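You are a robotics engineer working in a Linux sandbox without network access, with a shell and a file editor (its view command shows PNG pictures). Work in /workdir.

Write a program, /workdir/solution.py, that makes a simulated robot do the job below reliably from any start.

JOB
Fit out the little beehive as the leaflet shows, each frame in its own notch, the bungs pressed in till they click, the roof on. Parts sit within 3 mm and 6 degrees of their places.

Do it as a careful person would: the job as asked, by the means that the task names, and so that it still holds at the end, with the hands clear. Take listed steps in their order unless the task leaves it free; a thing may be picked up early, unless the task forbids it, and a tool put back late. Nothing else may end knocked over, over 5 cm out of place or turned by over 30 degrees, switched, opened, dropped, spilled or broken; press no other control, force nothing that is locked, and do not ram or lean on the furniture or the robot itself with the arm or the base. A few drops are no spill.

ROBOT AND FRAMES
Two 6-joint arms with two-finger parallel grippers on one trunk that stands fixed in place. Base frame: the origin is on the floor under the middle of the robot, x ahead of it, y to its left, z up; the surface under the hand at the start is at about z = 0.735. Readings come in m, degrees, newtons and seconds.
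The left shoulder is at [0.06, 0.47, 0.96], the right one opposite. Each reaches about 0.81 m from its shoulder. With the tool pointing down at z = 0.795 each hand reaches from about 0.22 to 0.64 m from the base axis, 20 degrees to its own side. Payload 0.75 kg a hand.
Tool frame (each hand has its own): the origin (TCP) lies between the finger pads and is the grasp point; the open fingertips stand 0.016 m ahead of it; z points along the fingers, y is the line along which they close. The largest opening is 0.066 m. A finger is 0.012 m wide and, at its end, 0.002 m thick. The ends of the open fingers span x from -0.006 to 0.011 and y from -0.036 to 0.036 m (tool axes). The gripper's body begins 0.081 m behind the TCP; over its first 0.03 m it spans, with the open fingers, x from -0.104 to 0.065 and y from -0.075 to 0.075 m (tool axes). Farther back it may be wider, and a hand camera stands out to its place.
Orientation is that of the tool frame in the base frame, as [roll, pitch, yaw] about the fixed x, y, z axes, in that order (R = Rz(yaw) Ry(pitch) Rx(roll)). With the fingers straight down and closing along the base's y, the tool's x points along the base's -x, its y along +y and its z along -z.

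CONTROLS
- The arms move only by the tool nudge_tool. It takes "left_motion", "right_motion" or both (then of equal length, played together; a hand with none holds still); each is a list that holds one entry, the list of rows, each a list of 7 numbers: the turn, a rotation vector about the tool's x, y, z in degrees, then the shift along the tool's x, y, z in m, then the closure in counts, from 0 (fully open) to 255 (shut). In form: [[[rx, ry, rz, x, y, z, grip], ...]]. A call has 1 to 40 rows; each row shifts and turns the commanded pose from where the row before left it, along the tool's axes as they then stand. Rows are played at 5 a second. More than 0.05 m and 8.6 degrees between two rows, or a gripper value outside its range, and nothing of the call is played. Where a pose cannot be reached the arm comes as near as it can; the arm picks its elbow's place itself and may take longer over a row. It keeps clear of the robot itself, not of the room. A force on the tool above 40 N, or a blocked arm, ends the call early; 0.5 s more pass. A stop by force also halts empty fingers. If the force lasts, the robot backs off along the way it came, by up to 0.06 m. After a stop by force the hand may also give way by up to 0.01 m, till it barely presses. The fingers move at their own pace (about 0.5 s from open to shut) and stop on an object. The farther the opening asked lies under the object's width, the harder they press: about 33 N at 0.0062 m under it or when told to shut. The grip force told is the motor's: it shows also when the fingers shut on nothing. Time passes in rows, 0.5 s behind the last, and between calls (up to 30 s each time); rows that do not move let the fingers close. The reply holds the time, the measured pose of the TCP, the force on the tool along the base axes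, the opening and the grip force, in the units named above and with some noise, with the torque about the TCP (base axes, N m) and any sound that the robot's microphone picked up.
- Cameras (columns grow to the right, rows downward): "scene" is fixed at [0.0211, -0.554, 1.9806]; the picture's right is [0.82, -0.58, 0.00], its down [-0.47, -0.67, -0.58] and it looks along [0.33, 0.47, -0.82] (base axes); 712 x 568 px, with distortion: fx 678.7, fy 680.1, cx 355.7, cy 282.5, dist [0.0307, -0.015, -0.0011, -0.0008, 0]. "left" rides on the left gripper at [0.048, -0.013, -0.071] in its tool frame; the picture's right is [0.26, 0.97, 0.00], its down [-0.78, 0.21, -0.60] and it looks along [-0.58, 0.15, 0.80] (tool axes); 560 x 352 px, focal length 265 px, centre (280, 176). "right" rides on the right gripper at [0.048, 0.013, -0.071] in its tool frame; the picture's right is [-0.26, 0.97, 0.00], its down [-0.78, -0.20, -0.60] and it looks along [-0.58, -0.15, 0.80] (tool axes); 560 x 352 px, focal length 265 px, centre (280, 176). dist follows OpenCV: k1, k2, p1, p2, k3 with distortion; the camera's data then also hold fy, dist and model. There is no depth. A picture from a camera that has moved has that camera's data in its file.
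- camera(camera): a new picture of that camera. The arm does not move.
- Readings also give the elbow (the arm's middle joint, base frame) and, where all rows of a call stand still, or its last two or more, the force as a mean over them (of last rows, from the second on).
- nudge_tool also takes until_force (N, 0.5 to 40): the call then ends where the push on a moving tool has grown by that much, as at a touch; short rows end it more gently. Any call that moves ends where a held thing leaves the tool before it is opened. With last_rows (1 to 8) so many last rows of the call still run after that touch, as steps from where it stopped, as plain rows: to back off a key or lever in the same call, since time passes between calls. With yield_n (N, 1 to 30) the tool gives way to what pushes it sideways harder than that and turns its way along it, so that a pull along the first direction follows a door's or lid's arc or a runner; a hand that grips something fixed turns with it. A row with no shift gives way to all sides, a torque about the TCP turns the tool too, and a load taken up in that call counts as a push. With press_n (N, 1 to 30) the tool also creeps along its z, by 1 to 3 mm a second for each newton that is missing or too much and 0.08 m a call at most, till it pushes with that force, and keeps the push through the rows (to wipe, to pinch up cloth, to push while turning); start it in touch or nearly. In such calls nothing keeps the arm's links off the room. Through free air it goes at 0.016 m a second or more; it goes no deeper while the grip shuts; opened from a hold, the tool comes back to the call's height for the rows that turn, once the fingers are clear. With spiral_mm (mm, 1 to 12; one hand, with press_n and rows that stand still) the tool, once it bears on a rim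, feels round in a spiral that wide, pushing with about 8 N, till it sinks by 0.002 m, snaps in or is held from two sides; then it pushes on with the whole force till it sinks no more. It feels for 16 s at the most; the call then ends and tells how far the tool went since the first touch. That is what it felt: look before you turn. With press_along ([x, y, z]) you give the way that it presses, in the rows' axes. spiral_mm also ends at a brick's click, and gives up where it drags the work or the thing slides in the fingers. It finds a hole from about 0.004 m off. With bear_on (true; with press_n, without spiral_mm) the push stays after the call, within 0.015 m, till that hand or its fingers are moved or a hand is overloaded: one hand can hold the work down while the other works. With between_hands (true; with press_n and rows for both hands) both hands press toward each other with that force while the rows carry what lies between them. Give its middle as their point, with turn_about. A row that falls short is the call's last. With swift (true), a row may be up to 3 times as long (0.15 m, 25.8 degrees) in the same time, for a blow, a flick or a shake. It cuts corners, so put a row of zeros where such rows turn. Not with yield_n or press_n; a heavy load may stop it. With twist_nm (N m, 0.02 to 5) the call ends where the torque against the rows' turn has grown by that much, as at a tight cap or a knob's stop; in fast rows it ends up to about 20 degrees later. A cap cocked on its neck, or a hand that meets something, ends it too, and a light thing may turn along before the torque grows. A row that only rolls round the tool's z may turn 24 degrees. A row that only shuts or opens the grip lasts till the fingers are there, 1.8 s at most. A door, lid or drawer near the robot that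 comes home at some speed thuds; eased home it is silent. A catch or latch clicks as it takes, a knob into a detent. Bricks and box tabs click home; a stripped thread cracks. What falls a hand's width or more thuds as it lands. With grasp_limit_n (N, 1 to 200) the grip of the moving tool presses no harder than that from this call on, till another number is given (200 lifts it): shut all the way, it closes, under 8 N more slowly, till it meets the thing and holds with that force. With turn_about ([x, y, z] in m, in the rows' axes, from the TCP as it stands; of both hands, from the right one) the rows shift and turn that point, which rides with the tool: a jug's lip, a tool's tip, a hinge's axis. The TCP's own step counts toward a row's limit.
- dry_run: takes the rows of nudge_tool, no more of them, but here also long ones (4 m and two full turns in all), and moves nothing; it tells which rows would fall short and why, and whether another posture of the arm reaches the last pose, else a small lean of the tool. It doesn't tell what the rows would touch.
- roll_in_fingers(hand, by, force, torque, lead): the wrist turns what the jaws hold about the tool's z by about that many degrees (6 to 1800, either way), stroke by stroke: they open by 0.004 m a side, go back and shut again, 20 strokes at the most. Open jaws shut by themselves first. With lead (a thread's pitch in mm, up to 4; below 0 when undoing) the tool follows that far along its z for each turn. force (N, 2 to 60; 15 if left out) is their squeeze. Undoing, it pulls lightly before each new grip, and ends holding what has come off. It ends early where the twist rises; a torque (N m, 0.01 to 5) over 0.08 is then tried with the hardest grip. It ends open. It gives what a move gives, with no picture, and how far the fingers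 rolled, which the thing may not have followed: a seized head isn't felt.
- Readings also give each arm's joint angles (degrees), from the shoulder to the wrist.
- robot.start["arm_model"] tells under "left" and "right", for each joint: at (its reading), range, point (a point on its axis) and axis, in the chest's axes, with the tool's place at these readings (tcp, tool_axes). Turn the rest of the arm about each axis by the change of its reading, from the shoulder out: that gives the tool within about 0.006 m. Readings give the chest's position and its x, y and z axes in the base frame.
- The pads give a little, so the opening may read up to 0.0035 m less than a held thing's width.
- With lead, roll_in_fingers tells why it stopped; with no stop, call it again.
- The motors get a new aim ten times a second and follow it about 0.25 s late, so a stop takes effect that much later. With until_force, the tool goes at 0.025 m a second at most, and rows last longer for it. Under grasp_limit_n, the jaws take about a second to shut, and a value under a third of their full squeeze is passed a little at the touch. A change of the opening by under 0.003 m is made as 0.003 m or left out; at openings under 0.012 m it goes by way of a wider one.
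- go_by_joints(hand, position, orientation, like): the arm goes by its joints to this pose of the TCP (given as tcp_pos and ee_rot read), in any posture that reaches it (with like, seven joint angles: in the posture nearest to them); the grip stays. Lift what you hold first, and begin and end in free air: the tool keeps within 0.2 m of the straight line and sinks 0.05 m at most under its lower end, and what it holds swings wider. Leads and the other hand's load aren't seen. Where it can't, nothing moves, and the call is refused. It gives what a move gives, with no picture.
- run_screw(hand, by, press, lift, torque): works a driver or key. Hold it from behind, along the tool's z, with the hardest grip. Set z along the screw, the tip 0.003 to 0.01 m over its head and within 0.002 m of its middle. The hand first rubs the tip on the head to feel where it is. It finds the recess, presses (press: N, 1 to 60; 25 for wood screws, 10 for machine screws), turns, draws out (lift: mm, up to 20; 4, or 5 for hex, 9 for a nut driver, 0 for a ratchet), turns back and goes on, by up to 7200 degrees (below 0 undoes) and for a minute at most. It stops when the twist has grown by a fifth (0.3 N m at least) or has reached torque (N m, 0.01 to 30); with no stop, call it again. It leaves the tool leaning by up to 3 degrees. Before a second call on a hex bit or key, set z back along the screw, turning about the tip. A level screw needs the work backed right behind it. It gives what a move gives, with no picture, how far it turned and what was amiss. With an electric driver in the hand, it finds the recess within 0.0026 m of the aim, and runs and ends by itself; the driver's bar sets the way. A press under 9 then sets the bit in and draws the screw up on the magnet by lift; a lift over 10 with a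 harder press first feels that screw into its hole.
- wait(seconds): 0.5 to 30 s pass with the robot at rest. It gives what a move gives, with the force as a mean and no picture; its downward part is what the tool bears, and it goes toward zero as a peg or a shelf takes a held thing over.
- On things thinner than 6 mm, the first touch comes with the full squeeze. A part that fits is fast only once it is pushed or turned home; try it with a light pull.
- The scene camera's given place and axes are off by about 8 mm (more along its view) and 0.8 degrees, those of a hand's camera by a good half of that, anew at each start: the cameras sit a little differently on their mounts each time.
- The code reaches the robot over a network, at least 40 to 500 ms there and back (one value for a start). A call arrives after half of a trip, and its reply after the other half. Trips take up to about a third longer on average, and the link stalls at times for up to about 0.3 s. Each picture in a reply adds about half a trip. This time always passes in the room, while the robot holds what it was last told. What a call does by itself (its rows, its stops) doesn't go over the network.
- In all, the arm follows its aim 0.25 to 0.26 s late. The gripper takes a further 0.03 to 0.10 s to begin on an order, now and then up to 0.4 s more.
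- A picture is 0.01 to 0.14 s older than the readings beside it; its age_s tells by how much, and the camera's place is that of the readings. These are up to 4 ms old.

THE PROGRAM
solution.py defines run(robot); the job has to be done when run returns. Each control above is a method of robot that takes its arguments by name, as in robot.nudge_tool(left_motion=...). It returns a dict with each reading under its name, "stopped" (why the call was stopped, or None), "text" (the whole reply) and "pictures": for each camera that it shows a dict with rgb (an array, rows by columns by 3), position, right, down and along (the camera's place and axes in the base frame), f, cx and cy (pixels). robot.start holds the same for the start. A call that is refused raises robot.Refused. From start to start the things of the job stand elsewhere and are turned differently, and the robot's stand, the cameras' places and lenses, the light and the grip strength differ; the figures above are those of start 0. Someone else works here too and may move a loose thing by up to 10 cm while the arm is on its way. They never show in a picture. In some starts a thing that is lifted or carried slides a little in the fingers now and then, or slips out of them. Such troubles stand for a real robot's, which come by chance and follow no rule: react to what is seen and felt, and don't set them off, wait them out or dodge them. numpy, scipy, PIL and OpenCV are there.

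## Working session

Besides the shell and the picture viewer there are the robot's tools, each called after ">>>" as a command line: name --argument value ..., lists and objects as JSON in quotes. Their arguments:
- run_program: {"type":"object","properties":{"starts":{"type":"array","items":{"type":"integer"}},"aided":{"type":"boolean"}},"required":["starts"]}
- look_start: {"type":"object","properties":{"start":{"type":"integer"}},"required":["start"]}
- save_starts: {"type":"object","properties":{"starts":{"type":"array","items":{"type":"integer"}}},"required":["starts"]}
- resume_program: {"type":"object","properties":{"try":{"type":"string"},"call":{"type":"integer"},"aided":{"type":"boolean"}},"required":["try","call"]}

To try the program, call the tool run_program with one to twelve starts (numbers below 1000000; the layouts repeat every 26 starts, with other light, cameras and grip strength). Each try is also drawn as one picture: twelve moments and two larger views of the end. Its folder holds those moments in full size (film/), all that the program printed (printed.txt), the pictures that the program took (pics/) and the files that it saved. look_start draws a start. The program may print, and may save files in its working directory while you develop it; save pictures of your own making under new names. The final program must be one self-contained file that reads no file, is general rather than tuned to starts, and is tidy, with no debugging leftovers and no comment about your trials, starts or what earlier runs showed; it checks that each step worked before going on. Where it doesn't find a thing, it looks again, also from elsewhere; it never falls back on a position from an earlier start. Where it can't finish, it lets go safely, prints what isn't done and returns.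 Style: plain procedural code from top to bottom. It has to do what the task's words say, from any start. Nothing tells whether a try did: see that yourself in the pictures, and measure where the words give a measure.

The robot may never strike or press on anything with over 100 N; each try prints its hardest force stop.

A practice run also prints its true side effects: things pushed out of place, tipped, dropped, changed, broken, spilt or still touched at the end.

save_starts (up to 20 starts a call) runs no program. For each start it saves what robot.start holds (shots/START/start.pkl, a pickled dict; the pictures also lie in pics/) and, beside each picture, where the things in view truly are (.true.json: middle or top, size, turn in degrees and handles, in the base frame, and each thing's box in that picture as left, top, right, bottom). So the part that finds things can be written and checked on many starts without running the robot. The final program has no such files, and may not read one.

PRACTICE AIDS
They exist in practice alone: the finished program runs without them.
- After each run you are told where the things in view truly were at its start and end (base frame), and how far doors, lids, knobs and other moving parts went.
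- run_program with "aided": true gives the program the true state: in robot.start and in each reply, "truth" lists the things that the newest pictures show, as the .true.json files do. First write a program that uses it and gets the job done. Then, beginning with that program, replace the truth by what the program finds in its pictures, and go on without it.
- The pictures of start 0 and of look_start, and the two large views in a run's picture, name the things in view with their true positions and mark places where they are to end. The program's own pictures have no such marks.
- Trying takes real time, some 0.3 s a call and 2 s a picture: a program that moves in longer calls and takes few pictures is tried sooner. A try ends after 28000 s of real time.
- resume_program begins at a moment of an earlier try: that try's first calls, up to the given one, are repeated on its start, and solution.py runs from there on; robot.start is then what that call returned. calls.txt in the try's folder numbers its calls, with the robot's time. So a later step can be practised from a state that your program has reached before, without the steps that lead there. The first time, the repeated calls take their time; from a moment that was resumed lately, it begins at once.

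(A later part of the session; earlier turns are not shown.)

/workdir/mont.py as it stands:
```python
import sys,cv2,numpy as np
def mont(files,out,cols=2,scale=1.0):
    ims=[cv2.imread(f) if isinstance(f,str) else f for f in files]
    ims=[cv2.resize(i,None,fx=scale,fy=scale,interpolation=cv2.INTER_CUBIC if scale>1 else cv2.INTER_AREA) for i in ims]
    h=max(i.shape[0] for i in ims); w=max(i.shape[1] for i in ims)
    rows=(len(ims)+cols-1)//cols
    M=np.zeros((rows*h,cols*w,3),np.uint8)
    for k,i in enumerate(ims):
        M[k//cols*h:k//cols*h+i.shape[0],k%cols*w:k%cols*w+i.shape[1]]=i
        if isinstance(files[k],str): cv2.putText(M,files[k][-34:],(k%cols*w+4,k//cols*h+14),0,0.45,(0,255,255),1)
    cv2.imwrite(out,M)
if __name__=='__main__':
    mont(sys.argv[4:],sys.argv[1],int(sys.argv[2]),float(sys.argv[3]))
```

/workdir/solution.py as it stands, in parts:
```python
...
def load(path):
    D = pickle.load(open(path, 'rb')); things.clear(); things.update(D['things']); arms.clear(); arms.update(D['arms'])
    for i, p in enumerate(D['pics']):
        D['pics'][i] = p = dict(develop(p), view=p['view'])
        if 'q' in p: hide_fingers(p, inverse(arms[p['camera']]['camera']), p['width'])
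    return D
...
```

>>> run_program --starts '[0,5,10,14,17,20,21,23,1,13,3,8]' --aided true

```text
start 0: the program crashed; ended at 147 s after 45 calls; force stops 0; side effects: none; picture: runs/019_start0/film.png
truly, at the start (base frame, m): mating hive box middle [0.522, 0.114, 0.802], turned -90.0 degrees; honey frame middle [0.628, 0.458, 0.785], turned -90.0 degrees; foundation frame middle [0.628, 0.302, 0.785], turned -90.0 degrees; brood frame middle [0.628, 0.51, 0.785], turned -90.0 degrees; foundation frame middle [0.628, 0.354, 0.785], turned -90.0 degrees; honey frame middle [0.628, 0.406, 0.785], turned -90.0 degrees; queen excluder middle [0.451, -0.071, 0.787], turned -90.0 degrees; frame feeder middle [0.451, -0.136, 0.786], turned -90.0 degrees; landing board middle [0.383, -0.294, 0.754], turned -90.0 degrees; entrance block middle [0.443, -0.337, 0.747], turned -48.0 degrees; crown board middle [0.419, 0.438, 0.759], turned 44.0 degrees; hive roof middle [0.619, -0.182, 0.773], turned -90.0 degrees; feed hole bung middle [0.497, -0.242, 0.755], turned -135.0 degrees; feed hole bung middle [0.421, -0.201, 0.755], turned -90.0 degrees; hive parts board middle [0.541, 0.114, 0.745], turned -90.0 degrees
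truly, at the end (base frame, m): mating hive box middle [0.522, 0.114, 0.802], turned -90.0 degrees; honey frame middle [0.628, 0.458, 0.785], turned -90.0 degrees; foundation frame middle [0.628, 0.302, 0.785], turned -90.0 degrees; brood frame middle [0.628, 0.51, 0.785], turned -90.0 degrees; foundation frame middle [0.628, 0.354, 0.785], turned -90.0 degrees; honey frame middle [0.628, 0.406, 0.785], turned -90.0 degrees; queen excluder middle [0.451, -0.071, 0.787], turned -90.0 degrees; frame feeder middle [0.451, -0.136, 0.786], turned -90.0 degrees; landing board middle [0.383, -0.294, 0.754], turned -90.0 degrees; entrance block middle [0.443, -0.337, 0.747], turned -48.0 degrees; crown board middle [0.419, 0.438, 0.759], turned 44.0 degrees; hive roof middle [0.619, -0.182, 0.773], turned -90.0 degrees; feed hole bung middle [0.497, -0.242, 0.755], turned -135.0 degrees; feed hole bung middle [0.421, -0.201, 0.755], turned -90.0 degrees; hive parts board middle [0.541, 0.114, 0.745], turned -90.0 degrees; beehive leaflet middle [0.82, 0.115, 0.868], turned -90.0 degrees
[3 14s] hive [571.7  81.5 744.    0.    0.   -0.5]
[18 68s] misfits left [3.8  1.46 0.79 0.17 1.54 0.98]
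[37 133s] misfits right [ 3.78  6.25  2.84 28.89  1.16  1.74]
Traceback (most recent call last):
  File "solution.py", line 879, in run
    travel(robot, h, q[np.argmax(d)]); photograph(robot, h)
                       ~~~~~~~~~^^^
ValueError: attempt to get argmax of an empty sequence

start 5: the program ran to its end; ended at 161 s after 49 calls; force stops 0; side effects: none; picture: runs/019_start5/film.png
truly, at the start (base frame, m): mating hive box middle [0.526, 0.015, 0.802], turned -90.0 degrees; honey frame middle [0.633, 0.358, 0.785], turned -90.0 degrees; foundation frame middle [0.633, 0.202, 0.785], turned -90.0 degrees; foundation frame middle [0.633, 0.254, 0.785], turned -90.0 degrees; honey frame middle [0.633, 0.306, 0.785], turned -90.0 degrees; queen excluder middle [0.455, -0.17, 0.787], turned -90.0 degrees; frame feeder middle [0.459, -0.245, 0.786], turned 85.0 degrees; landing board middle [0.311, -0.374, 0.745], turned 106.0 degrees; entrance block middle [0.47, -0.43, 0.763], turned 121.0 degrees; crown board middle [0.435, 0.357, 0.759], turned 97.0 degrees; hive roof middle [0.617, -0.35, 0.773], turned 90.0 degrees; feed hole bung middle [0.485, -0.3, 0.755], turned -90.0 degrees; feed hole bung middle [0.423, -0.333, 0.755], turned -172.0 degrees; hive parts board middle [0.545, 0.015, 0.745], turned -90.0 degrees
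truly, at the end (base frame, m): mating hive box middle [0.526, 0.015, 0.802], turned -90.0 degrees; honey frame middle [0.633, 0.358, 0.785], turned -90.0 degrees; foundation frame middle [0.633, 0.202, 0.785], turned -90.0 degrees; brood frame middle [0.633, 0.41, 0.785], turned -90.0 degrees; foundation frame middle [0.633, 0.254, 0.785], turned -90.0 degrees; honey frame middle [0.633, 0.306, 0.785], turned -90.0 degrees; queen excluder middle [0.455, -0.17, 0.787], turned -90.0 degrees; frame feeder middle [0.459, -0.245, 0.786], turned 85.0 degrees; landing board middle [0.311, -0.374, 0.745], turned 106.0 degrees; entrance block middle [0.47, -0.43, 0.763], turned 121.0 degrees; crown board middle [0.435, 0.357, 0.759], turned 97.0 degrees; hive roof middle [0.617, -0.35, 0.773], turned 90.0 degrees; feed hole bung middle [0.423, -0.333, 0.755], turned -172.0 degrees
[3 10s] hive [540.4   7.9 744.    0.    0.   -0.1]
[17 56s] misfits left [1.63 2.87 0.56 0.98 0.43 2.76]
[36 122s] misfits right [1.51 1.43 1.02 0.78 1.11 0.27]
[49 161s] keys ['stopped', 'text', 't', 'left_tcp_pos', 'left_ee_rot', 'left_wrist_force', 'left_torque', 'left_grip_width', 'left_grip_force', 'left_joint angles', 'left_elbow', 'right_tcp_pos', 'right_ee_rot', 'right_wrist_force', 'right_torque', 'right_grip_width', 'right_grip_force', 'right_joint angles', 'right_elbow', "right joints allow a turn about the tool's z of", 'chest position', 'chest axes', 'truth', 'pictures']

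start 10: the program ran to its end; ended at 168 s after 49 calls; force stops 0; side effects: none; picture: runs/019_start10/film.png
truly, at the start (base frame, m): mating hive box middle [0.526, 0.015, 0.802], turned -90.0 degrees; honey frame middle [0.633, 0.358, 0.785], turned -90.0 degrees; foundation frame middle [0.633, 0.202, 0.785], turned -90.0 degrees; brood frame middle [0.633, 0.41, 0.785], turned -90.0 degrees; foundation frame middle [0.633, 0.254, 0.785], turned -90.0 degrees; honey frame middle [0.633, 0.306, 0.785], turned -90.0 degrees; queen excluder middle [0.455, -0.17, 0.787], turned -90.0 degrees; frame feeder middle [0.229, -0.349, 0.777], turned -129.0 degrees; landing board middle [0.419, -0.314, 0.754], turned 81.0 degrees; entrance block middle [0.502, -0.413, 0.766], turned -108.0 degrees; crown board middle [0.416, 0.273, 0.756], turned 18.0 degrees; hive roof middle [0.623, -0.282, 0.773], turned -90.0 degrees; feed hole bung middle [0.503, -0.216, 0.755], turned -41.0 degrees; feed hole bung middle [0.387, -0.413, 0.755], turned -141.0 degrees
truly, at the end (base frame, m): mating hive box middle [0.526, 0.015, 0.802], turned -90.0 degrees; honey frame middle [0.633, 0.358, 0.785], turned -90.0 degrees; foundation frame middle [0.633, 0.202, 0.785], turned -90.0 degrees; brood frame middle [0.633, 0.41, 0.785], turned -90.0 degrees; foundation frame middle [0.633, 0.254, 0.785], turned -90.0 degrees; honey frame middle [0.633, 0.306, 0.785], turned -90.0 degrees; queen excluder middle [0.455, -0.17, 0.787], turned -90.0 degrees; frame feeder middle [0.229, -0.349, 0.777], turned -129.0 degrees; landing board middle [0.419, -0.314, 0.754], turned 81.0 degrees; entrance block middle [0.502, -0.413, 0.766], turned -108.0 degrees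; crown board middle [0.416, 0.273, 0.756], turned 18.0 degrees; hive roof middle [0.623, -0.282, 0.773], turned -90.0 degrees; feed hole bung middle [0.503, -0.216, 0.755], turned -41.0 degrees; feed hole bung middle [0.387, -0.413, 0.755], turned -141.0 degrees
[3 7s] hive [565.6  18.6 744.    0.    0.    0.8]
[17 64s] misfits left [1.13 4.   1.48 0.93 0.52 2.57]
[36 127s] misfits right [1.52 2.09 2.12 1.63 1.83 2.28]
[49 168s] keys ['stopped', 'text', 't', 'left_tcp_pos', 'left_ee_rot', 'left_wrist_force', 'left_torque', 'left_grip_width', 'left_grip_force', 'left_joint angles', 'left_elbow', 'right_tcp_pos', 'right_ee_rot', 'right_wrist_force', 'right_torque', 'right_grip_width', 'right_grip_force', 'right_joint angles', 'right_elbow', "right joints allow a turn about the tool's z of", 'chest position', 'chest axes', 'truth', 'pictures']

start 14: the program ran to its end; ended at 177 s after 50 calls; force stops 0; side effects: none; picture: runs/019_start14/film.png
truly, at the start (base frame, m): mating hive box middle [0.526, 0.065, 0.802], turned -90.0 degrees; honey frame middle [0.633, 0.408, 0.785], turned -90.0 degrees; foundation frame middle [0.633, 0.252, 0.785], turned -90.0 degrees; brood frame middle [0.633, 0.46, 0.785], turned -90.0 degrees; foundation frame middle [0.633, 0.304, 0.785], turned -90.0 degrees; honey frame middle [0.633, 0.356, 0.785], turned -90.0 degrees; queen excluder middle [0.455, -0.12, 0.787], turned -90.0 degrees; frame feeder middle [0.455, -0.185, 0.786], turned -90.0 degrees; landing board middle [0.428, -0.247, 0.754], turned -13.0 degrees; entrance block middle [0.299, -0.027, 0.757], turned -168.0 degrees; crown board middle [0.432, 0.402, 0.759], turned 59.0 degrees; hive roof middle [0.623, -0.232, 0.773],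 turned -90.0 degrees; feed hole bung middle [0.476, -0.385, 0.747], turned 104.0 degrees; feed hole bung middle [0.32, -0.347, 0.746], turned 45.0 degrees; hive parts board middle [0.545, 0.065, 0.745], turned -90.0 degrees
truly, at the end (base frame, m): mating hive box middle [0.526, 0.065, 0.802], turned -90.0 degrees; honey frame middle [0.633, 0.408, 0.785], turned -90.0 degrees; foundation frame middle [0.633, 0.252, 0.785], turned -90.0 degrees; brood frame middle [0.633, 0.46, 0.785], turned -90.0 degrees; foundation frame middle [0.633, 0.304, 0.785], turned -90.0 degrees; honey frame middle [0.633, 0.356, 0.785], turned -90.0 degrees; queen excluder middle [0.455, -0.12, 0.787], turned -90.0 degrees; frame feeder middle [0.455, -0.185, 0.786], turned -90.0 degrees; landing board middle [0.428, -0.247, 0.754], turned -13.0 degrees; entrance block middle [0.299, -0.027, 0.757], turned -168.0 degrees; crown board middle [0.432, 0.402, 0.759], turned 59.0 degrees; hive roof middle [0.623, -0.232, 0.773], turned -90.0 degrees; feed hole bung middle [0.476, -0.385, 0.747], turned 104.0 degrees; feed hole bung middle [0.32, -0.347, 0.746], turned 45.0 degrees
[3 11s] hive [578.1  82.5 744.    0.    0.    0.3]
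[18 65s] misfits left [0.53 0.64 0.76 0.32 0.75 0.6 ]
[37 133s] misfits right [0.64 0.75 1.25 0.62 0.87 0.15]
[50 177s] keys ['stopped', 'text', 't', 'left_tcp_pos', 'left_ee_rot', 'left_wrist_force', 'left_torque', 'left_grip_width', 'left_grip_force', 'left_joint angles', 'left_elbow', 'right_tcp_pos', 'right_ee_rot', 'right_wrist_force', 'right_torque', 'right_grip_width', 'right_grip_force', 'right_joint angles', 'right_elbow', "right joints allow a turn about the tool's z of", 'chest position', 'chest axes', 'truth', 'pictures']

start 17: the program ran to its end; ended at 173 s after 49 calls; force stops 0; side effects: none; picture: runs/019_start17/film.png
truly, at the start (base frame, m): mating hive box middle [0.526, 0.015, 0.802], turned -90.0 degrees; honey frame middle [0.633, 0.358, 0.785], turned -90.0 degrees; foundation frame middle [0.633, 0.202, 0.785], turned -90.0 degrees; brood frame middle [0.633, 0.41, 0.785], turned -90.0 degrees; foundation frame middle [0.633, 0.254, 0.785], turned -90.0 degrees; honey frame middle [0.633, 0.306, 0.785], turned -90.0 degrees; queen excluder middle [0.455, -0.17, 0.787], turned -90.0 degrees; frame feeder middle [0.455, -0.235, 0.786], turned -90.0 degrees; landing board middle [0.42, -0.36, 0.754], turned -90.0 degrees; entrance block middle [0.483, -0.395, 0.766], turned 171.0 degrees; crown board middle [0.416, 0.31, 0.756], turned -1.0 degrees; hive roof middle [0.623, -0.282, 0.773], turned -90.0 degrees; feed hole bung middle [0.36, -0.104, 0.749], turned -105.0 degrees; feed hole bung middle [0.3, -0.394, 0.746], turned 129.0 degrees
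truly, at the end (base frame, m): mating hive box middle [0.526, 0.015, 0.802], turned -90.0 degrees; honey frame middle [0.633, 0.358, 0.785], turned -90.0 degrees; foundation frame middle [0.633, 0.202, 0.785], turned -90.0 degrees; brood frame middle [0.633, 0.41, 0.785], turned -90.0 degrees; foundation frame middle [0.633, 0.254, 0.785], turned -90.0 degrees; honey frame middle [0.633, 0.306, 0.785], turned -90.0 degrees; queen excluder middle [0.455, -0.17, 0.787], turned -90.0 degrees; frame feeder middle [0.455, -0.235, 0.786], turned -90.0 degrees; landing board middle [0.42, -0.36, 0.754], turned -90.0 degrees; entrance block middle [0.483, -0.395, 0.766], turned 171.0 degrees; crown board middle [0.416, 0.31, 0.756], turned -1.0 degrees; hive roof middle [0.623, -0.282, 0.773], turned -90.0 degrees; feed hole bung middle [0.36, -0.104, 0.749], turned -105.0 degrees; feed hole bung middle [0.3, -0.394, 0.746], turned 129.0 degrees
[3 11s] hive [544.3   2.  744.    0.    0.   -0.1]
[17 61s] misfits left [1.04 1.77 4.46 0.62 0.63 5.24]
[36 127s] misfits right [2.97 1.63 1.25 1.49 0.55 2.24]
[49 173s] keys ['stopped', 'text', 't', 'left_tcp_pos', 'left_ee_rot', 'left_wrist_force', 'left_torque', 'left_grip_width', 'left_grip_force', 'left_joint angles', 'left_elbow', 'right_tcp_pos', 'right_ee_rot', 'right_wrist_force', 'right_torque', 'right_grip_width', 'right_grip_force', 'right_joint angles', 'right_elbow', "right joints allow a turn about the tool's z of", 'chest position', 'chest axes', 'truth', 'pictures']

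start 20: the program ran to its end; ended at 172 s after 49 calls; force stops 0; side effects: none; picture: runs/019_start20/film.png
truly, at the start (base frame, m): mating hive box middle [0.526, -0.035, 0.802], turned -90.0 degrees; honey frame middle [0.633, 0.308, 0.785], turned -90.0 degrees; foundation frame middle [0.633, 0.152, 0.785], turned -90.0 degrees; brood frame middle [0.633, 0.36, 0.785], turned -90.0 degrees; foundation frame middle [0.633, 0.204, 0.785], turned -90.0 degrees; honey frame middle [0.633, 0.256, 0.785], turned -90.0 degrees; queen excluder middle [0.455, -0.22, 0.787], turned -90.0 degrees; frame feeder middle [0.455, -0.285, 0.786], turned -90.0 degrees; landing board middle [0.407, -0.362, 0.754], turned -12.0 degrees; entrance block middle [0.478, -0.482, 0.763], turned 76.0 degrees; crown board middle [0.463, 0.346, 0.757], turned 95.0 degrees; hive roof middle [0.623, -0.332, 0.773], turned -90.0 degrees; feed hole bung middle [0.297, -0.147, 0.746], turned -99.0 degrees; feed hole bung middle [0.321, -0.434, 0.746], turned 21.0 degrees; hive parts board middle [0.545, -0.035, 0.745], turned -90.0 degrees
truly, at the end (base frame, m): mating hive box middle [0.526, -0.035, 0.802], turned -90.0 degrees; honey frame middle [0.633, 0.308, 0.785], turned -90.0 degrees; foundation frame middle [0.633, 0.152, 0.785], turned -90.0 degrees; brood frame middle [0.633, 0.36, 0.785], turned -90.0 degrees; foundation frame middle [0.633, 0.204, 0.785], turned -90.0 degrees; honey frame middle [0.633, 0.256, 0.785], turned -90.0 degrees; queen excluder middle [0.455, -0.22, 0.787], turned -90.0 degrees; frame feeder middle [0.455, -0.285, 0.786], turned -90.0 degrees; landing board middle [0.407, -0.362, 0.754], turned -12.0 degrees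; entrance block middle [0.478, -0.482, 0.763], turned 76.0 degrees; crown board middle [0.463, 0.346, 0.757], turned 95.0 degrees; hive roof middle [0.623, -0.332, 0.773], turned -90.0 degrees; feed hole bung middle [0.297, -0.147, 0.746], turned -99.0 degrees; feed hole bung middle [0.321, -0.434, 0.746], turned 21.0 degrees
[3 13s] hive [556.1 -57.4 744.    0.    0.   -0.1]
[16 57s] misfits left [0.61 1.52 0.56 1.32 0.24 1.05]
[35 122s] misfits right [ 2.37  4.36  7.79  5.05 28.97  3.51]
[49 172s] keys ['stopped', 'text', 't', 'left_tcp_pos', 'left_ee_rot', 'left_wrist_force', 'left_torque', 'left_grip_width', 'left_grip_force', 'left_joint angles', 'left_elbow', 'right_tcp_pos', 'right_ee_rot', 'right_wrist_force', 'right_torque', 'right_grip_width', 'right_grip_force', 'right_joint angles', 'right_elbow', "right joints allow a turn about the tool's z of", 'chest position', 'chest axes', 'truth', 'pictures']

start 21: the program ran to its end; ended at 166 s after 48 calls; force stops 0; side effects: none; picture: runs/019_start21/film.png
truly, at the start (base frame, m): mating hive box middle [0.526, 0.065, 0.802], turned -90.0 degrees; honey frame middle [0.633, 0.408, 0.785], turned -90.0 degrees; foundation frame middle [0.633, 0.252, 0.785], turned -90.0 degrees; brood frame middle [0.633, 0.46, 0.785], turned -90.0 degrees; foundation frame middle [0.633, 0.304, 0.785], turned -90.0 degrees; honey frame middle [0.633, 0.356, 0.785], turned -90.0 degrees; queen excluder middle [0.455, -0.12, 0.787], turned -90.0 degrees; frame feeder middle [0.455, -0.185, 0.786], turned -90.0 degrees; landing board middle [0.376, -0.382, 0.752], turned -1.0 degrees; entrance block middle [0.461, -0.369, 0.766], turned -28.0 degrees; crown board middle [0.402, 0.386,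 0.756], turned 145.0 degrees; hive roof middle [0.623, -0.232, 0.773], turned -90.0 degrees; feed hole bung middle [0.485, -0.25, 0.755], turned -90.0 degrees; feed hole bung middle [0.413, -0.294, 0.755], turned 58.0 degrees; hive parts board middle [0.545, 0.065, 0.745], turned -90.0 degrees
truly, at the end (base frame, m): mating hive box middle [0.526, 0.065, 0.802], turned -90.0 degrees; honey frame middle [0.633, 0.408, 0.785], turned -90.0 degrees; foundation frame middle [0.633, 0.252, 0.785], turned -90.0 degrees; brood frame middle [0.633, 0.46, 0.785], turned -90.0 degrees; foundation frame middle [0.633, 0.304, 0.785], turned -90.0 degrees; honey frame middle [0.633, 0.356, 0.785], turned -90.0 degrees; queen excluder middle [0.455, -0.12, 0.787], turned -90.0 degrees; frame feeder middle [0.455, -0.185, 0.786], turned -90.0 degrees; landing board middle [0.376, -0.382, 0.752], turned -1.0 degrees; entrance block middle [0.461, -0.369, 0.766], turned -28.0 degrees; crown board middle [0.402, 0.386, 0.756], turned 145.0 degrees; hive roof middle [0.623, -0.232, 0.773], turned -90.0 degrees; feed hole bung middle [0.485, -0.25, 0.755], turned -90.0 degrees; feed hole bung middle [0.413, -0.294, 0.755], turned 58.0 degrees
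[3 14s] hive [555.1  68.7 744.    0.    0.    0.5]
[17 62s] misfits left [ 2.07  1.3   0.58  2.14  1.61 11.05]
[35 127s] misfits right [1.9  1.06 0.24 0.7  0.91 0.67]
[48 166s] keys ['stopped', 'text', 't', 'left_tcp_pos', 'left_ee_rot', 'left_wrist_force', 'left_torque', 'left_grip_width', 'left_grip_force', 'left_joint angles', 'left_elbow', 'right_tcp_pos', 'right_ee_rot', 'right_wrist_force', 'right_torque', 'right_grip_width', 'right_grip_force', 'right_joint angles', 'right_elbow', "right joints allow a turn about the tool's z of", 'chest position', 'chest axes', 'truth', 'pictures']

start 23: the program ran to its end; ended at 159 s after 50 calls; force stops 0; side effects: none; picture: runs/019_start23/film.png
truly, at the start (base frame, m): mating hive box middle [0.526, -0.085, 0.802], turned -90.0 degrees; honey frame middle [0.633, 0.258, 0.785], turned -90.0 degrees; foundation frame middle [0.633, 0.102, 0.785], turned -90.0 degrees; brood frame middle [0.633, 0.31, 0.785], turned -90.0 degrees; foundation frame middle [0.633, 0.154, 0.785], turned -90.0 degrees; honey frame middle [0.633, 0.206, 0.785], turned -90.0 degrees; queen excluder middle [0.455, -0.27, 0.787], turned -90.0 degrees; frame feeder middle [0.455, -0.335, 0.786], turned -90.0 degrees; landing board middle [0.34, -0.528, 0.745], turned -80.0 degrees; entrance block middle [0.478, -0.401, 0.766], turned 143.0 degrees; crown board middle [0.413, 0.288, 0.756], turned 35.0 degrees; hive roof middle [0.623, -0.382, 0.773], turned -90.0 degrees; feed hole bung middle [0.4, -0.211, 0.755], turned -81.0 degrees; feed hole bung middle [0.425, -0.4, 0.755], turned -90.0 degrees
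truly, at the end (base frame, m): mating hive box middle [0.526, -0.085, 0.802], turned -90.0 degrees; honey frame middle [0.633, 0.258, 0.785], turned -90.0 degrees; foundation frame middle [0.633, 0.102, 0.785], turned -90.0 degrees; brood frame middle [0.633, 0.31, 0.785], turned -90.0 degrees; foundation frame middle [0.633, 0.154, 0.785], turned -90.0 degrees; honey frame middle [0.633, 0.206, 0.785], turned -90.0 degrees; queen excluder middle [0.455, -0.27, 0.787], turned -90.0 degrees; frame feeder middle [0.455, -0.335, 0.786], turned -90.0 degrees; landing board middle [0.34, -0.528, 0.745], turned -80.0 degrees; entrance block middle [0.478, -0.401, 0.766], turned 143.0 degrees; crown board middle [0.413, 0.288, 0.756], turned 35.0 degrees; hive roof middle [0.623, -0.382, 0.773], turned -90.0 degrees; feed hole bung middle [0.4, -0.211, 0.755], turned -81.0 degrees; feed hole bung middle [0.425, -0.4, 0.755], turned -90.0 degrees
[3 9s] hive [ 577.  -100.3  744.     0.     0.    -1. ]
[17 54s] misfits left [2.26 2.84 1.09 0.87 3.09 2.03]
[36 112s] misfits right [2.23 0.58 0.22 0.95 1.28 1.54]
[50 159s] keys ['stopped', 'text', 't', 'left_tcp_pos', 'left_ee_rot', 'left_wrist_force', 'left_torque', 'left_grip_width', 'left_grip_force', 'left_joint angles', 'left_elbow', 'right_tcp_pos', 'right_ee_rot', 'right_wrist_force', 'right_torque', 'right_grip_width', 'right_grip_force', 'right_joint angles', 'right_elbow', "right joints allow a turn about the tool's z of", 'chest position', 'chest axes', 'truth', 'pictures']

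start 1: the program ran to its end; ended at 190 s after 49 calls; force stops 0; side effects: none; picture: runs/019_start1/film.png
truly, at the start (base frame, m): mating hive box middle [0.526, 0.065, 0.802], turned -90.0 degrees; honey frame middle [0.633, 0.408, 0.785], turned -90.0 degrees; foundation frame middle [0.633, 0.252, 0.785], turned -90.0 degrees; brood frame middle [0.633, 0.46, 0.785], turned -90.0 degrees; foundation frame middle [0.633, 0.304, 0.785], turned -90.0 degrees; honey frame middle [0.633, 0.356, 0.785], turned -90.0 degrees; queen excluder middle [0.455, -0.12, 0.787], turned -90.0 degrees; frame feeder middle [0.455, -0.185, 0.786], turned -90.0 degrees; landing board middle [0.42, -0.31, 0.754], turned -90.0 degrees; entrance block middle [0.49, -0.32, 0.766], turned -90.0 degrees; crown board middle [0.403, 0.314, 0.756], turned -15.0 degrees; hive roof middle [0.673, -0.271, 0.773], turned 2.0 degrees; feed hole bung middle [0.485, -0.25, 0.755], turned -90.0 degrees; feed hole bung middle [0.425, -0.25, 0.755], turned -90.0 degrees
truly, at the end (base frame, m): mating hive box middle [0.526, 0.065, 0.802], turned -90.0 degrees; honey frame middle [0.633, 0.408, 0.785], turned -90.0 degrees; foundation frame middle [0.633, 0.252, 0.785], turned -90.0 degrees; brood frame middle [0.633, 0.46, 0.785], turned -90.0 degrees; foundation frame middle [0.633, 0.304, 0.785], turned -90.0 degrees; honey frame middle [0.633, 0.356, 0.785], turned -90.0 degrees; queen excluder middle [0.455, -0.12, 0.787], turned -90.0 degrees; frame feeder middle [0.455, -0.185, 0.786], turned -90.0 degrees; landing board middle [0.42, -0.31, 0.754], turned -90.0 degrees; entrance block middle [0.49, -0.32, 0.766], turned -90.0 degrees; crown board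 middle [0.403, 0.314, 0.756], turned -15.0 degrees; hive roof middle [0.673, -0.271, 0.773], turned 2.0 degrees; feed hole bung middle [0.425, -0.25, 0.755], turned -90.0 degrees
[3 11s] hive [550.9  72.  744.    0.    0.    0.3]
[18 76s] misfits left [ 6.72  4.18  2.99  2.26  1.43 56.02]
[36 146s] misfits right [1.31 1.16 2.35 0.66 0.24 0.8 ]
[49 190s] keys ['stopped', 'text', 't', 'left_tcp_pos', 'left_ee_rot', 'left_wrist_force', 'left_torque', 'left_grip_width', 'left_grip_force', 'left_joint angles', 'left_elbow', 'right_tcp_pos', 'right_ee_rot', 'right_wrist_force', 'right_torque', 'right_grip_width', 'right_grip_force', 'right_joint angles', 'right_elbow', "right joints allow a turn about the tool's z of", 'chest position', 'chest axes', 'truth', 'pictures']

start 13: the program ran to its end; ended at 183 s after 50 calls; force stops 0; side effects: none; picture: runs/019_start13/film.png
truly, at the start (base frame, m): mating hive box middle [0.513, -0.062, 0.802], turned -91.0 degrees; honey frame middle [0.625, 0.28, 0.785], turned -91.0 degrees; foundation frame middle [0.623, 0.124, 0.785], turned -91.0 degrees; brood frame middle [0.626, 0.332, 0.785], turned -91.0 degrees; foundation frame middle [0.624, 0.176, 0.785], turned -91.0 degrees; honey frame middle [0.624, 0.228, 0.785], turned -91.0 degrees; queen excluder middle [0.439, -0.246, 0.787], turned -91.0 degrees; frame feeder middle [0.439, -0.311, 0.786], turned -91.0 degrees; landing board middle [0.398, -0.509, 0.753], turned 43.0 degrees; entrance block middle [0.376, -0.204, 0.766], turned 172.0 degrees; crown board middle [0.435, 0.231, 0.759], turned 97.0 degrees; hive roof middle [0.606, -0.36, 0.773], turned -91.0 degrees; feed hole bung middle [0.46, -0.401, 0.755], turned 44.0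 degrees; feed hole bung middle [0.408, -0.402, 0.755], turned -66.0 degrees; hive parts board middle [0.532, -0.062, 0.745], turned -91.0 degrees
truly, at the end (base frame, m): mating hive box middle [0.513, -0.062, 0.802], turned -91.0 degrees; honey frame middle [0.625, 0.28, 0.785], turned -91.0 degrees; foundation frame middle [0.623, 0.124, 0.785], turned -91.0 degrees; brood frame middle [0.626, 0.332, 0.785], turned -91.0 degrees; foundation frame middle [0.624, 0.176, 0.785], turned -91.0 degrees; honey frame middle [0.624, 0.228, 0.785], turned -91.0 degrees; queen excluder middle [0.439, -0.246, 0.787], turned -91.0 degrees; frame feeder middle [0.439, -0.311, 0.786], turned -91.0 degrees; landing board middle [0.398, -0.509, 0.753], turned 43.0 degrees; entrance block middle [0.376, -0.204, 0.766], turned 172.0 degrees; crown board middle [0.435, 0.231, 0.759], turned 97.0 degrees; hive roof middle [0.606, -0.36, 0.773], turned -91.0 degrees; feed hole bung middle [0.46, -0.401, 0.755], turned 44.0 degrees; feed hole bung middle [0.408, -0.402, 0.755], turned -66.0 degrees
[3 10s] hive [530.4 -75.3 744.    0.    0.   -0.8]
[17 65s] misfits left [0.91 0.53 0.44 0.7  1.97 0.57]
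[36 132s] misfits right [0.98 2.32 0.67 4.12 1.45 1.51]
[50 182s] keys ['stopped', 'text', 't', 'left_tcp_pos', 'left_ee_rot', 'left_wrist_force', 'left_torque', 'left_grip_width', 'left_grip_force', 'left_joint angles', 'left_elbow', 'right_tcp_pos', 'right_ee_rot', 'right_wrist_force', 'right_torque', 'right_grip_width', 'right_grip_force', 'right_joint angles', 'right_elbow', "right joints allow a turn about the tool's z of", 'chest position', 'chest axes', 'truth', 'pictures']

start 3: the program ran to its end; ended at 164 s after 49 calls; force stops 0; side effects: none; picture: runs/019_start3/film.png
truly, at the start (base frame, m): mating hive box middle [0.526, -0.035, 0.802], turned -90.0 degrees; honey frame middle [0.633, 0.308, 0.785], turned -90.0 degrees; foundation frame middle [0.633, 0.152, 0.785], turned -90.0 degrees; brood frame middle [0.633, 0.36, 0.785], turned -90.0 degrees; foundation frame middle [0.633, 0.204, 0.785], turned -90.0 degrees; honey frame middle [0.633, 0.256, 0.785], turned -90.0 degrees; queen excluder middle [0.455, -0.22, 0.787], turned -90.0 degrees; frame feeder middle [0.455, -0.285, 0.786], turned -90.0 degrees; landing board middle [0.42, -0.472, 0.754], turned 135.0 degrees; entrance block middle [0.49, -0.42, 0.766], turned -90.0 degrees; crown board middle [0.467, 0.26, 0.759], turned -90.0 degrees; hive roof middle [0.703, -0.379, 0.773], turned -6.0 degrees; feed hole bung middle [0.496, -0.362, 0.755], turned -2.0 degrees; feed hole bung middle [0.296, -0.459, 0.746], turned -33.0 degrees; hive parts board middle [0.545, -0.035, 0.745], turned -90.0 degrees
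truly, at the end (base frame, m): mating hive box middle [0.526, -0.035, 0.802], turned -90.0 degrees; honey frame middle [0.633, 0.308, 0.785], turned -90.0 degrees; foundation frame middle [0.633, 0.152, 0.785], turned -90.0 degrees; brood frame middle [0.633, 0.36, 0.785], turned -90.0 degrees; foundation frame middle [0.633, 0.204, 0.785], turned -90.0 degrees; honey frame middle [0.633, 0.256, 0.785], turned -90.0 degrees; queen excluder middle [0.455, -0.22, 0.787], turned -90.0 degrees; frame feeder middle [0.455, -0.285, 0.786], turned -90.0 degrees; landing board middle [0.42, -0.472, 0.754], turned 135.0 degrees; entrance block middle [0.49, -0.42, 0.766], turned -90.0 degrees; crown board middle [0.467, 0.26, 0.759], turned -90.0 degrees; hive roof middle [0.703, -0.379, 0.773], turned -6.0 degrees; feed hole bung middle [0.496, -0.362, 0.755], turned -2.0 degrees; feed hole bung middle [0.296, -0.459, 0.746], turned -33.0 degrees
[3 10s] hive [547.6 -20.  744.    0.    0.    0.2]
[17 65s] misfits left [1.6  2.08 1.61 1.31 0.98 3.23]
[36 123s] misfits right [2.5  1.77 1.14 0.83 1.7  0.64]
[49 164s] keys ['stopped', 'text', 't', 'left_tcp_pos', 'left_ee_rot', 'left_wrist_force', 'left_torque', 'left_grip_width', 'left_grip_force', 'left_joint angles', 'left_elbow', 'right_tcp_pos', 'right_ee_rot', 'right_wrist_force', 'right_torque', 'right_grip_width', 'right_grip_force', 'right_joint angles', 'right_elbow', "right joints allow a turn about the tool's z of", 'chest position', 'chest axes', 'truth', 'pictures']

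start 8: the program ran to its end; ended at 180 s after 50 calls; force stops 0; side effects: none; picture: runs/019_start8/film.png
truly, at the start (base frame, m): mating hive box middle [0.526, 0.015, 0.802], turned -90.0 degrees; honey frame middle [0.633, 0.358, 0.785], turned -90.0 degrees; foundation frame middle [0.633, 0.202, 0.785], turned -90.0 degrees; brood frame middle [0.633, 0.41, 0.785], turned -90.0 degrees; foundation frame middle [0.633, 0.254, 0.785], turned -90.0 degrees; honey frame middle [0.633, 0.306, 0.785], turned -90.0 degrees; queen excluder middle [0.455, -0.17, 0.787], turned -90.0 degrees; frame feeder middle [0.455, -0.235, 0.786], turned -90.0 degrees; landing board middle [0.351, -0.377, 0.75], turned -51.0 degrees; entrance block middle [0.475, -0.464, 0.741], turned 1.0 degrees; crown board middle [0.418, 0.309, 0.759], turned 108.0 degrees; hive roof middle [0.623, -0.282, 0.773], turned -90.0 degrees; feed hole bung middle [0.485, -0.3, 0.755], turned -90.0 degrees; feed hole bung middle [0.442, -0.345, 0.755], turned -84.0 degrees
truly, at the end (base frame, m): mating hive box middle [0.526, 0.015, 0.802], turned -90.0 degrees; honey frame middle [0.633, 0.358, 0.785], turned -90.0 degrees; foundation frame middle [0.633, 0.202, 0.785], turned -90.0 degrees; brood frame middle [0.633, 0.41, 0.785], turned -90.0 degrees; foundation frame middle [0.633, 0.254, 0.785], turned -90.0 degrees; honey frame middle [0.633, 0.306, 0.785], turned -90.0 degrees; queen excluder middle [0.455, -0.17, 0.787], turned -90.0 degrees; frame feeder middle [0.455, -0.235, 0.786], turned -90.0 degrees; landing board middle [0.351, -0.377, 0.75], turned -51.0 degrees; entrance block middle [0.475, -0.464, 0.741], turned 1.0 degrees; crown board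 middle [0.418, 0.309, 0.759], turned 108.0 degrees; hive roof middle [0.623, -0.282, 0.773], turned -90.0 degrees; feed hole bung middle [0.485, -0.3, 0.755], turned -90.0 degrees; feed hole bung middle [0.442, -0.345, 0.755], turned -84.0 degrees
[3 10s] hive [567.   46.  744.    0.    0.   -0.4]
[17 60s] misfits left [1.96 1.29 0.75 0.89 1.12 1.85]
[36 133s] misfits right [1.14 1.32 7.01 4.92 1.82 1.23]
[50 180s] keys ['stopped', 'text', 't', 'left_tcp_pos', 'left_ee_rot', 'left_wrist_force', 'left_torque', 'left_grip_width', 'left_grip_force', 'left_joint angles', 'left_elbow', 'right_tcp_pos', 'right_ee_rot', 'right_wrist_force', 'right_torque', 'right_grip_width', 'right_grip_force', 'right_joint angles', 'right_elbow', "right joints allow a turn about the tool's z of", 'chest position', 'chest axes', 'truth', 'pictures']
```

```bash
cd /workdir && cat > t23.py <<'EOF'
from solution import *
from mont import mont
ims=[]
for s in [5,10,14,17,20,21,23,1,13,3,8]:
    D=pickle.load(open(f'runs/019_start{s}/log.pkl','rb'))
    for p in D['pics']:
        if p['tag']=='leaflet':
            im=p['rgb'][..., ::-1]
            up=(p['view'][:3,:3]@Z)
            ims.append(im[::-1,::-1].copy() if up[1]>0 else im.copy())
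mont(ims,'v/m.png',3,1.0)
EOF
python3 t23.py
```

```text
(no output)
```

View /workdir/v/m.png

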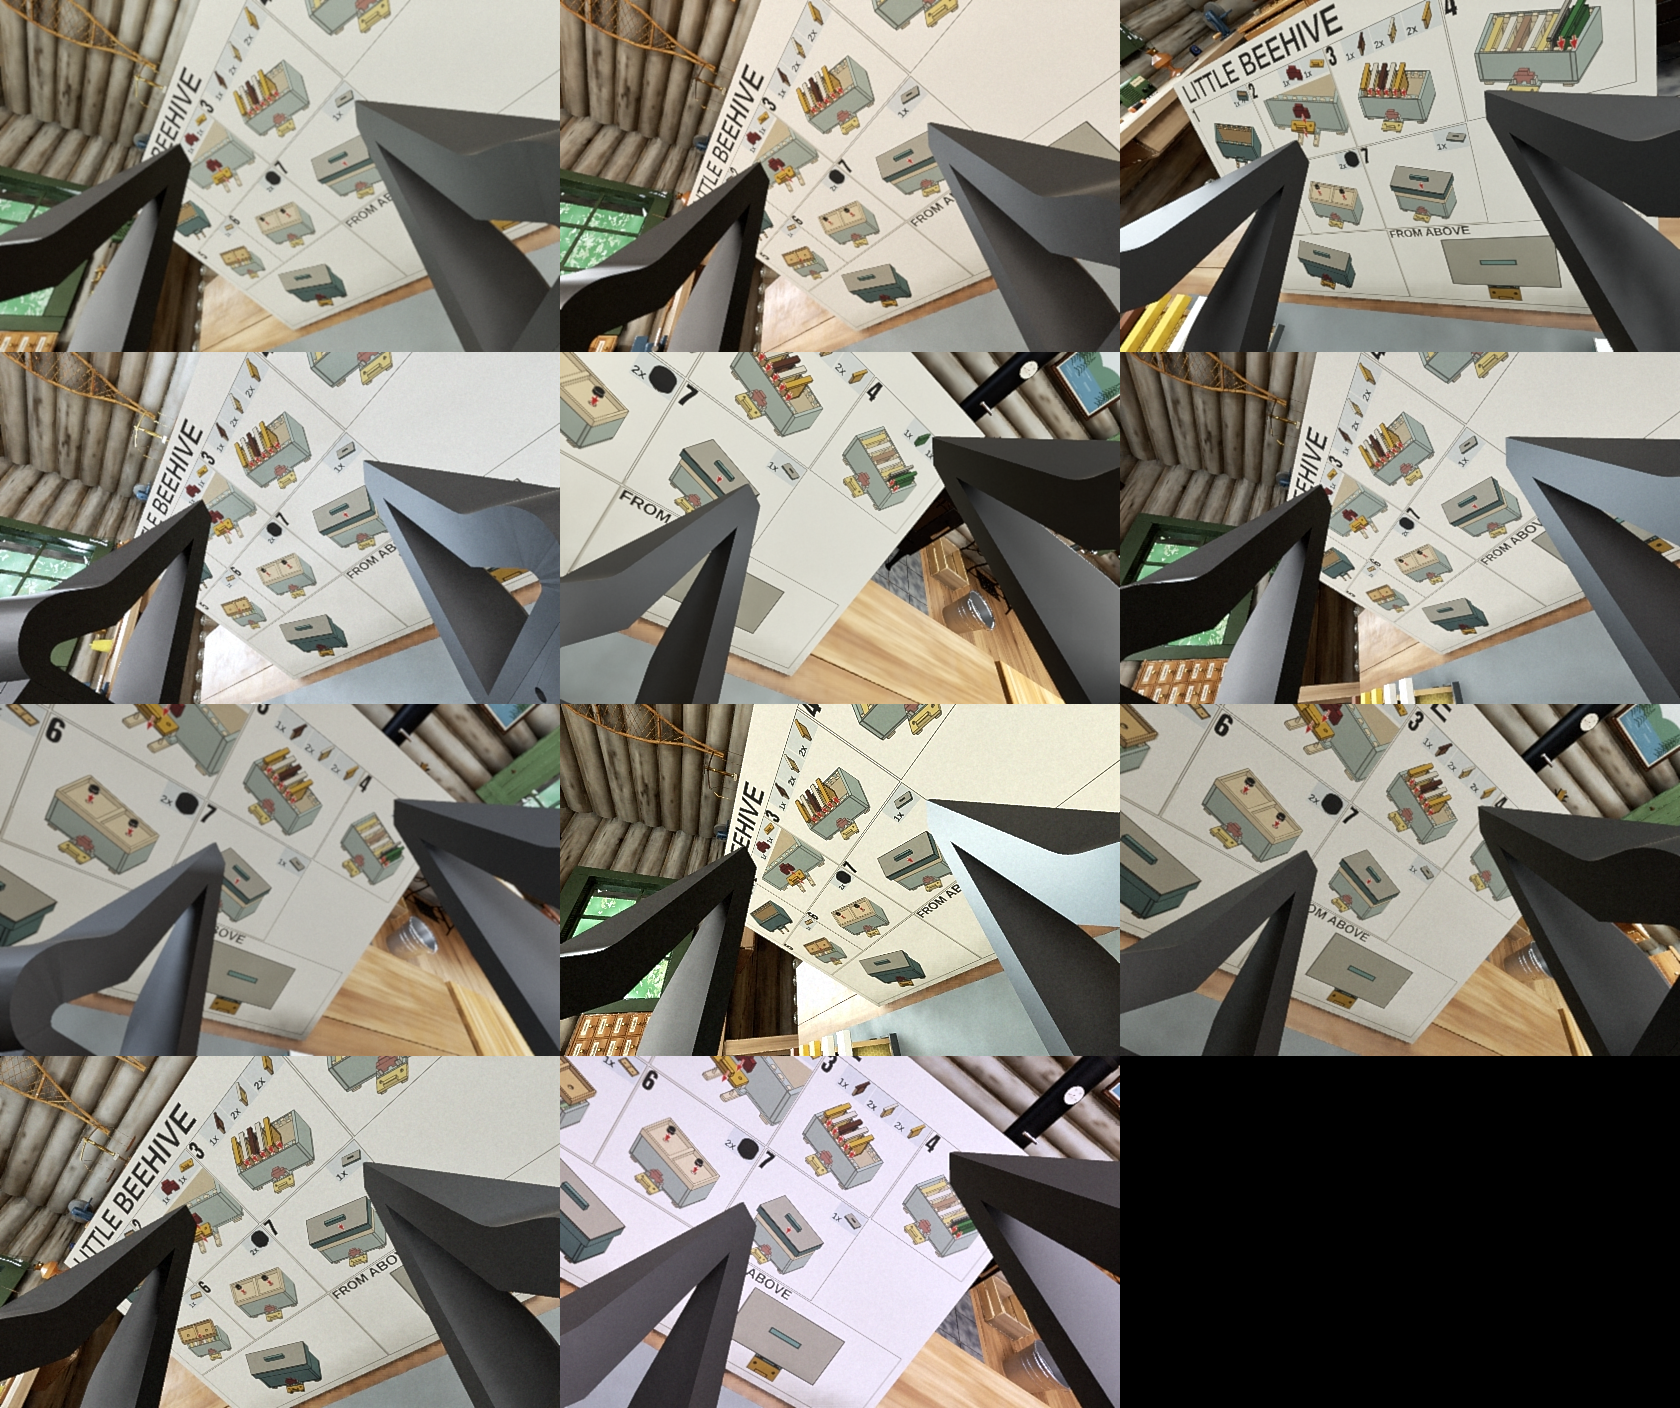

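```bash
cd /workdir && cat > t23.py <<'EOF'
from solution import *
from mont import mont
ims=[]
for s in [10,17,21]:
    D=pickle.load(open(f'runs/019_start{s}/log.pkl','rb'))
    for p in D['pics']:
        if p['tag']=='survey':
            im=p['rgb'][..., ::-1]
            ims.append(im[::-1,::-1].copy())
mont(ims,'v/m.png',3,0.95)
EOF
python3 t23.py
```

```text
(no output)
```

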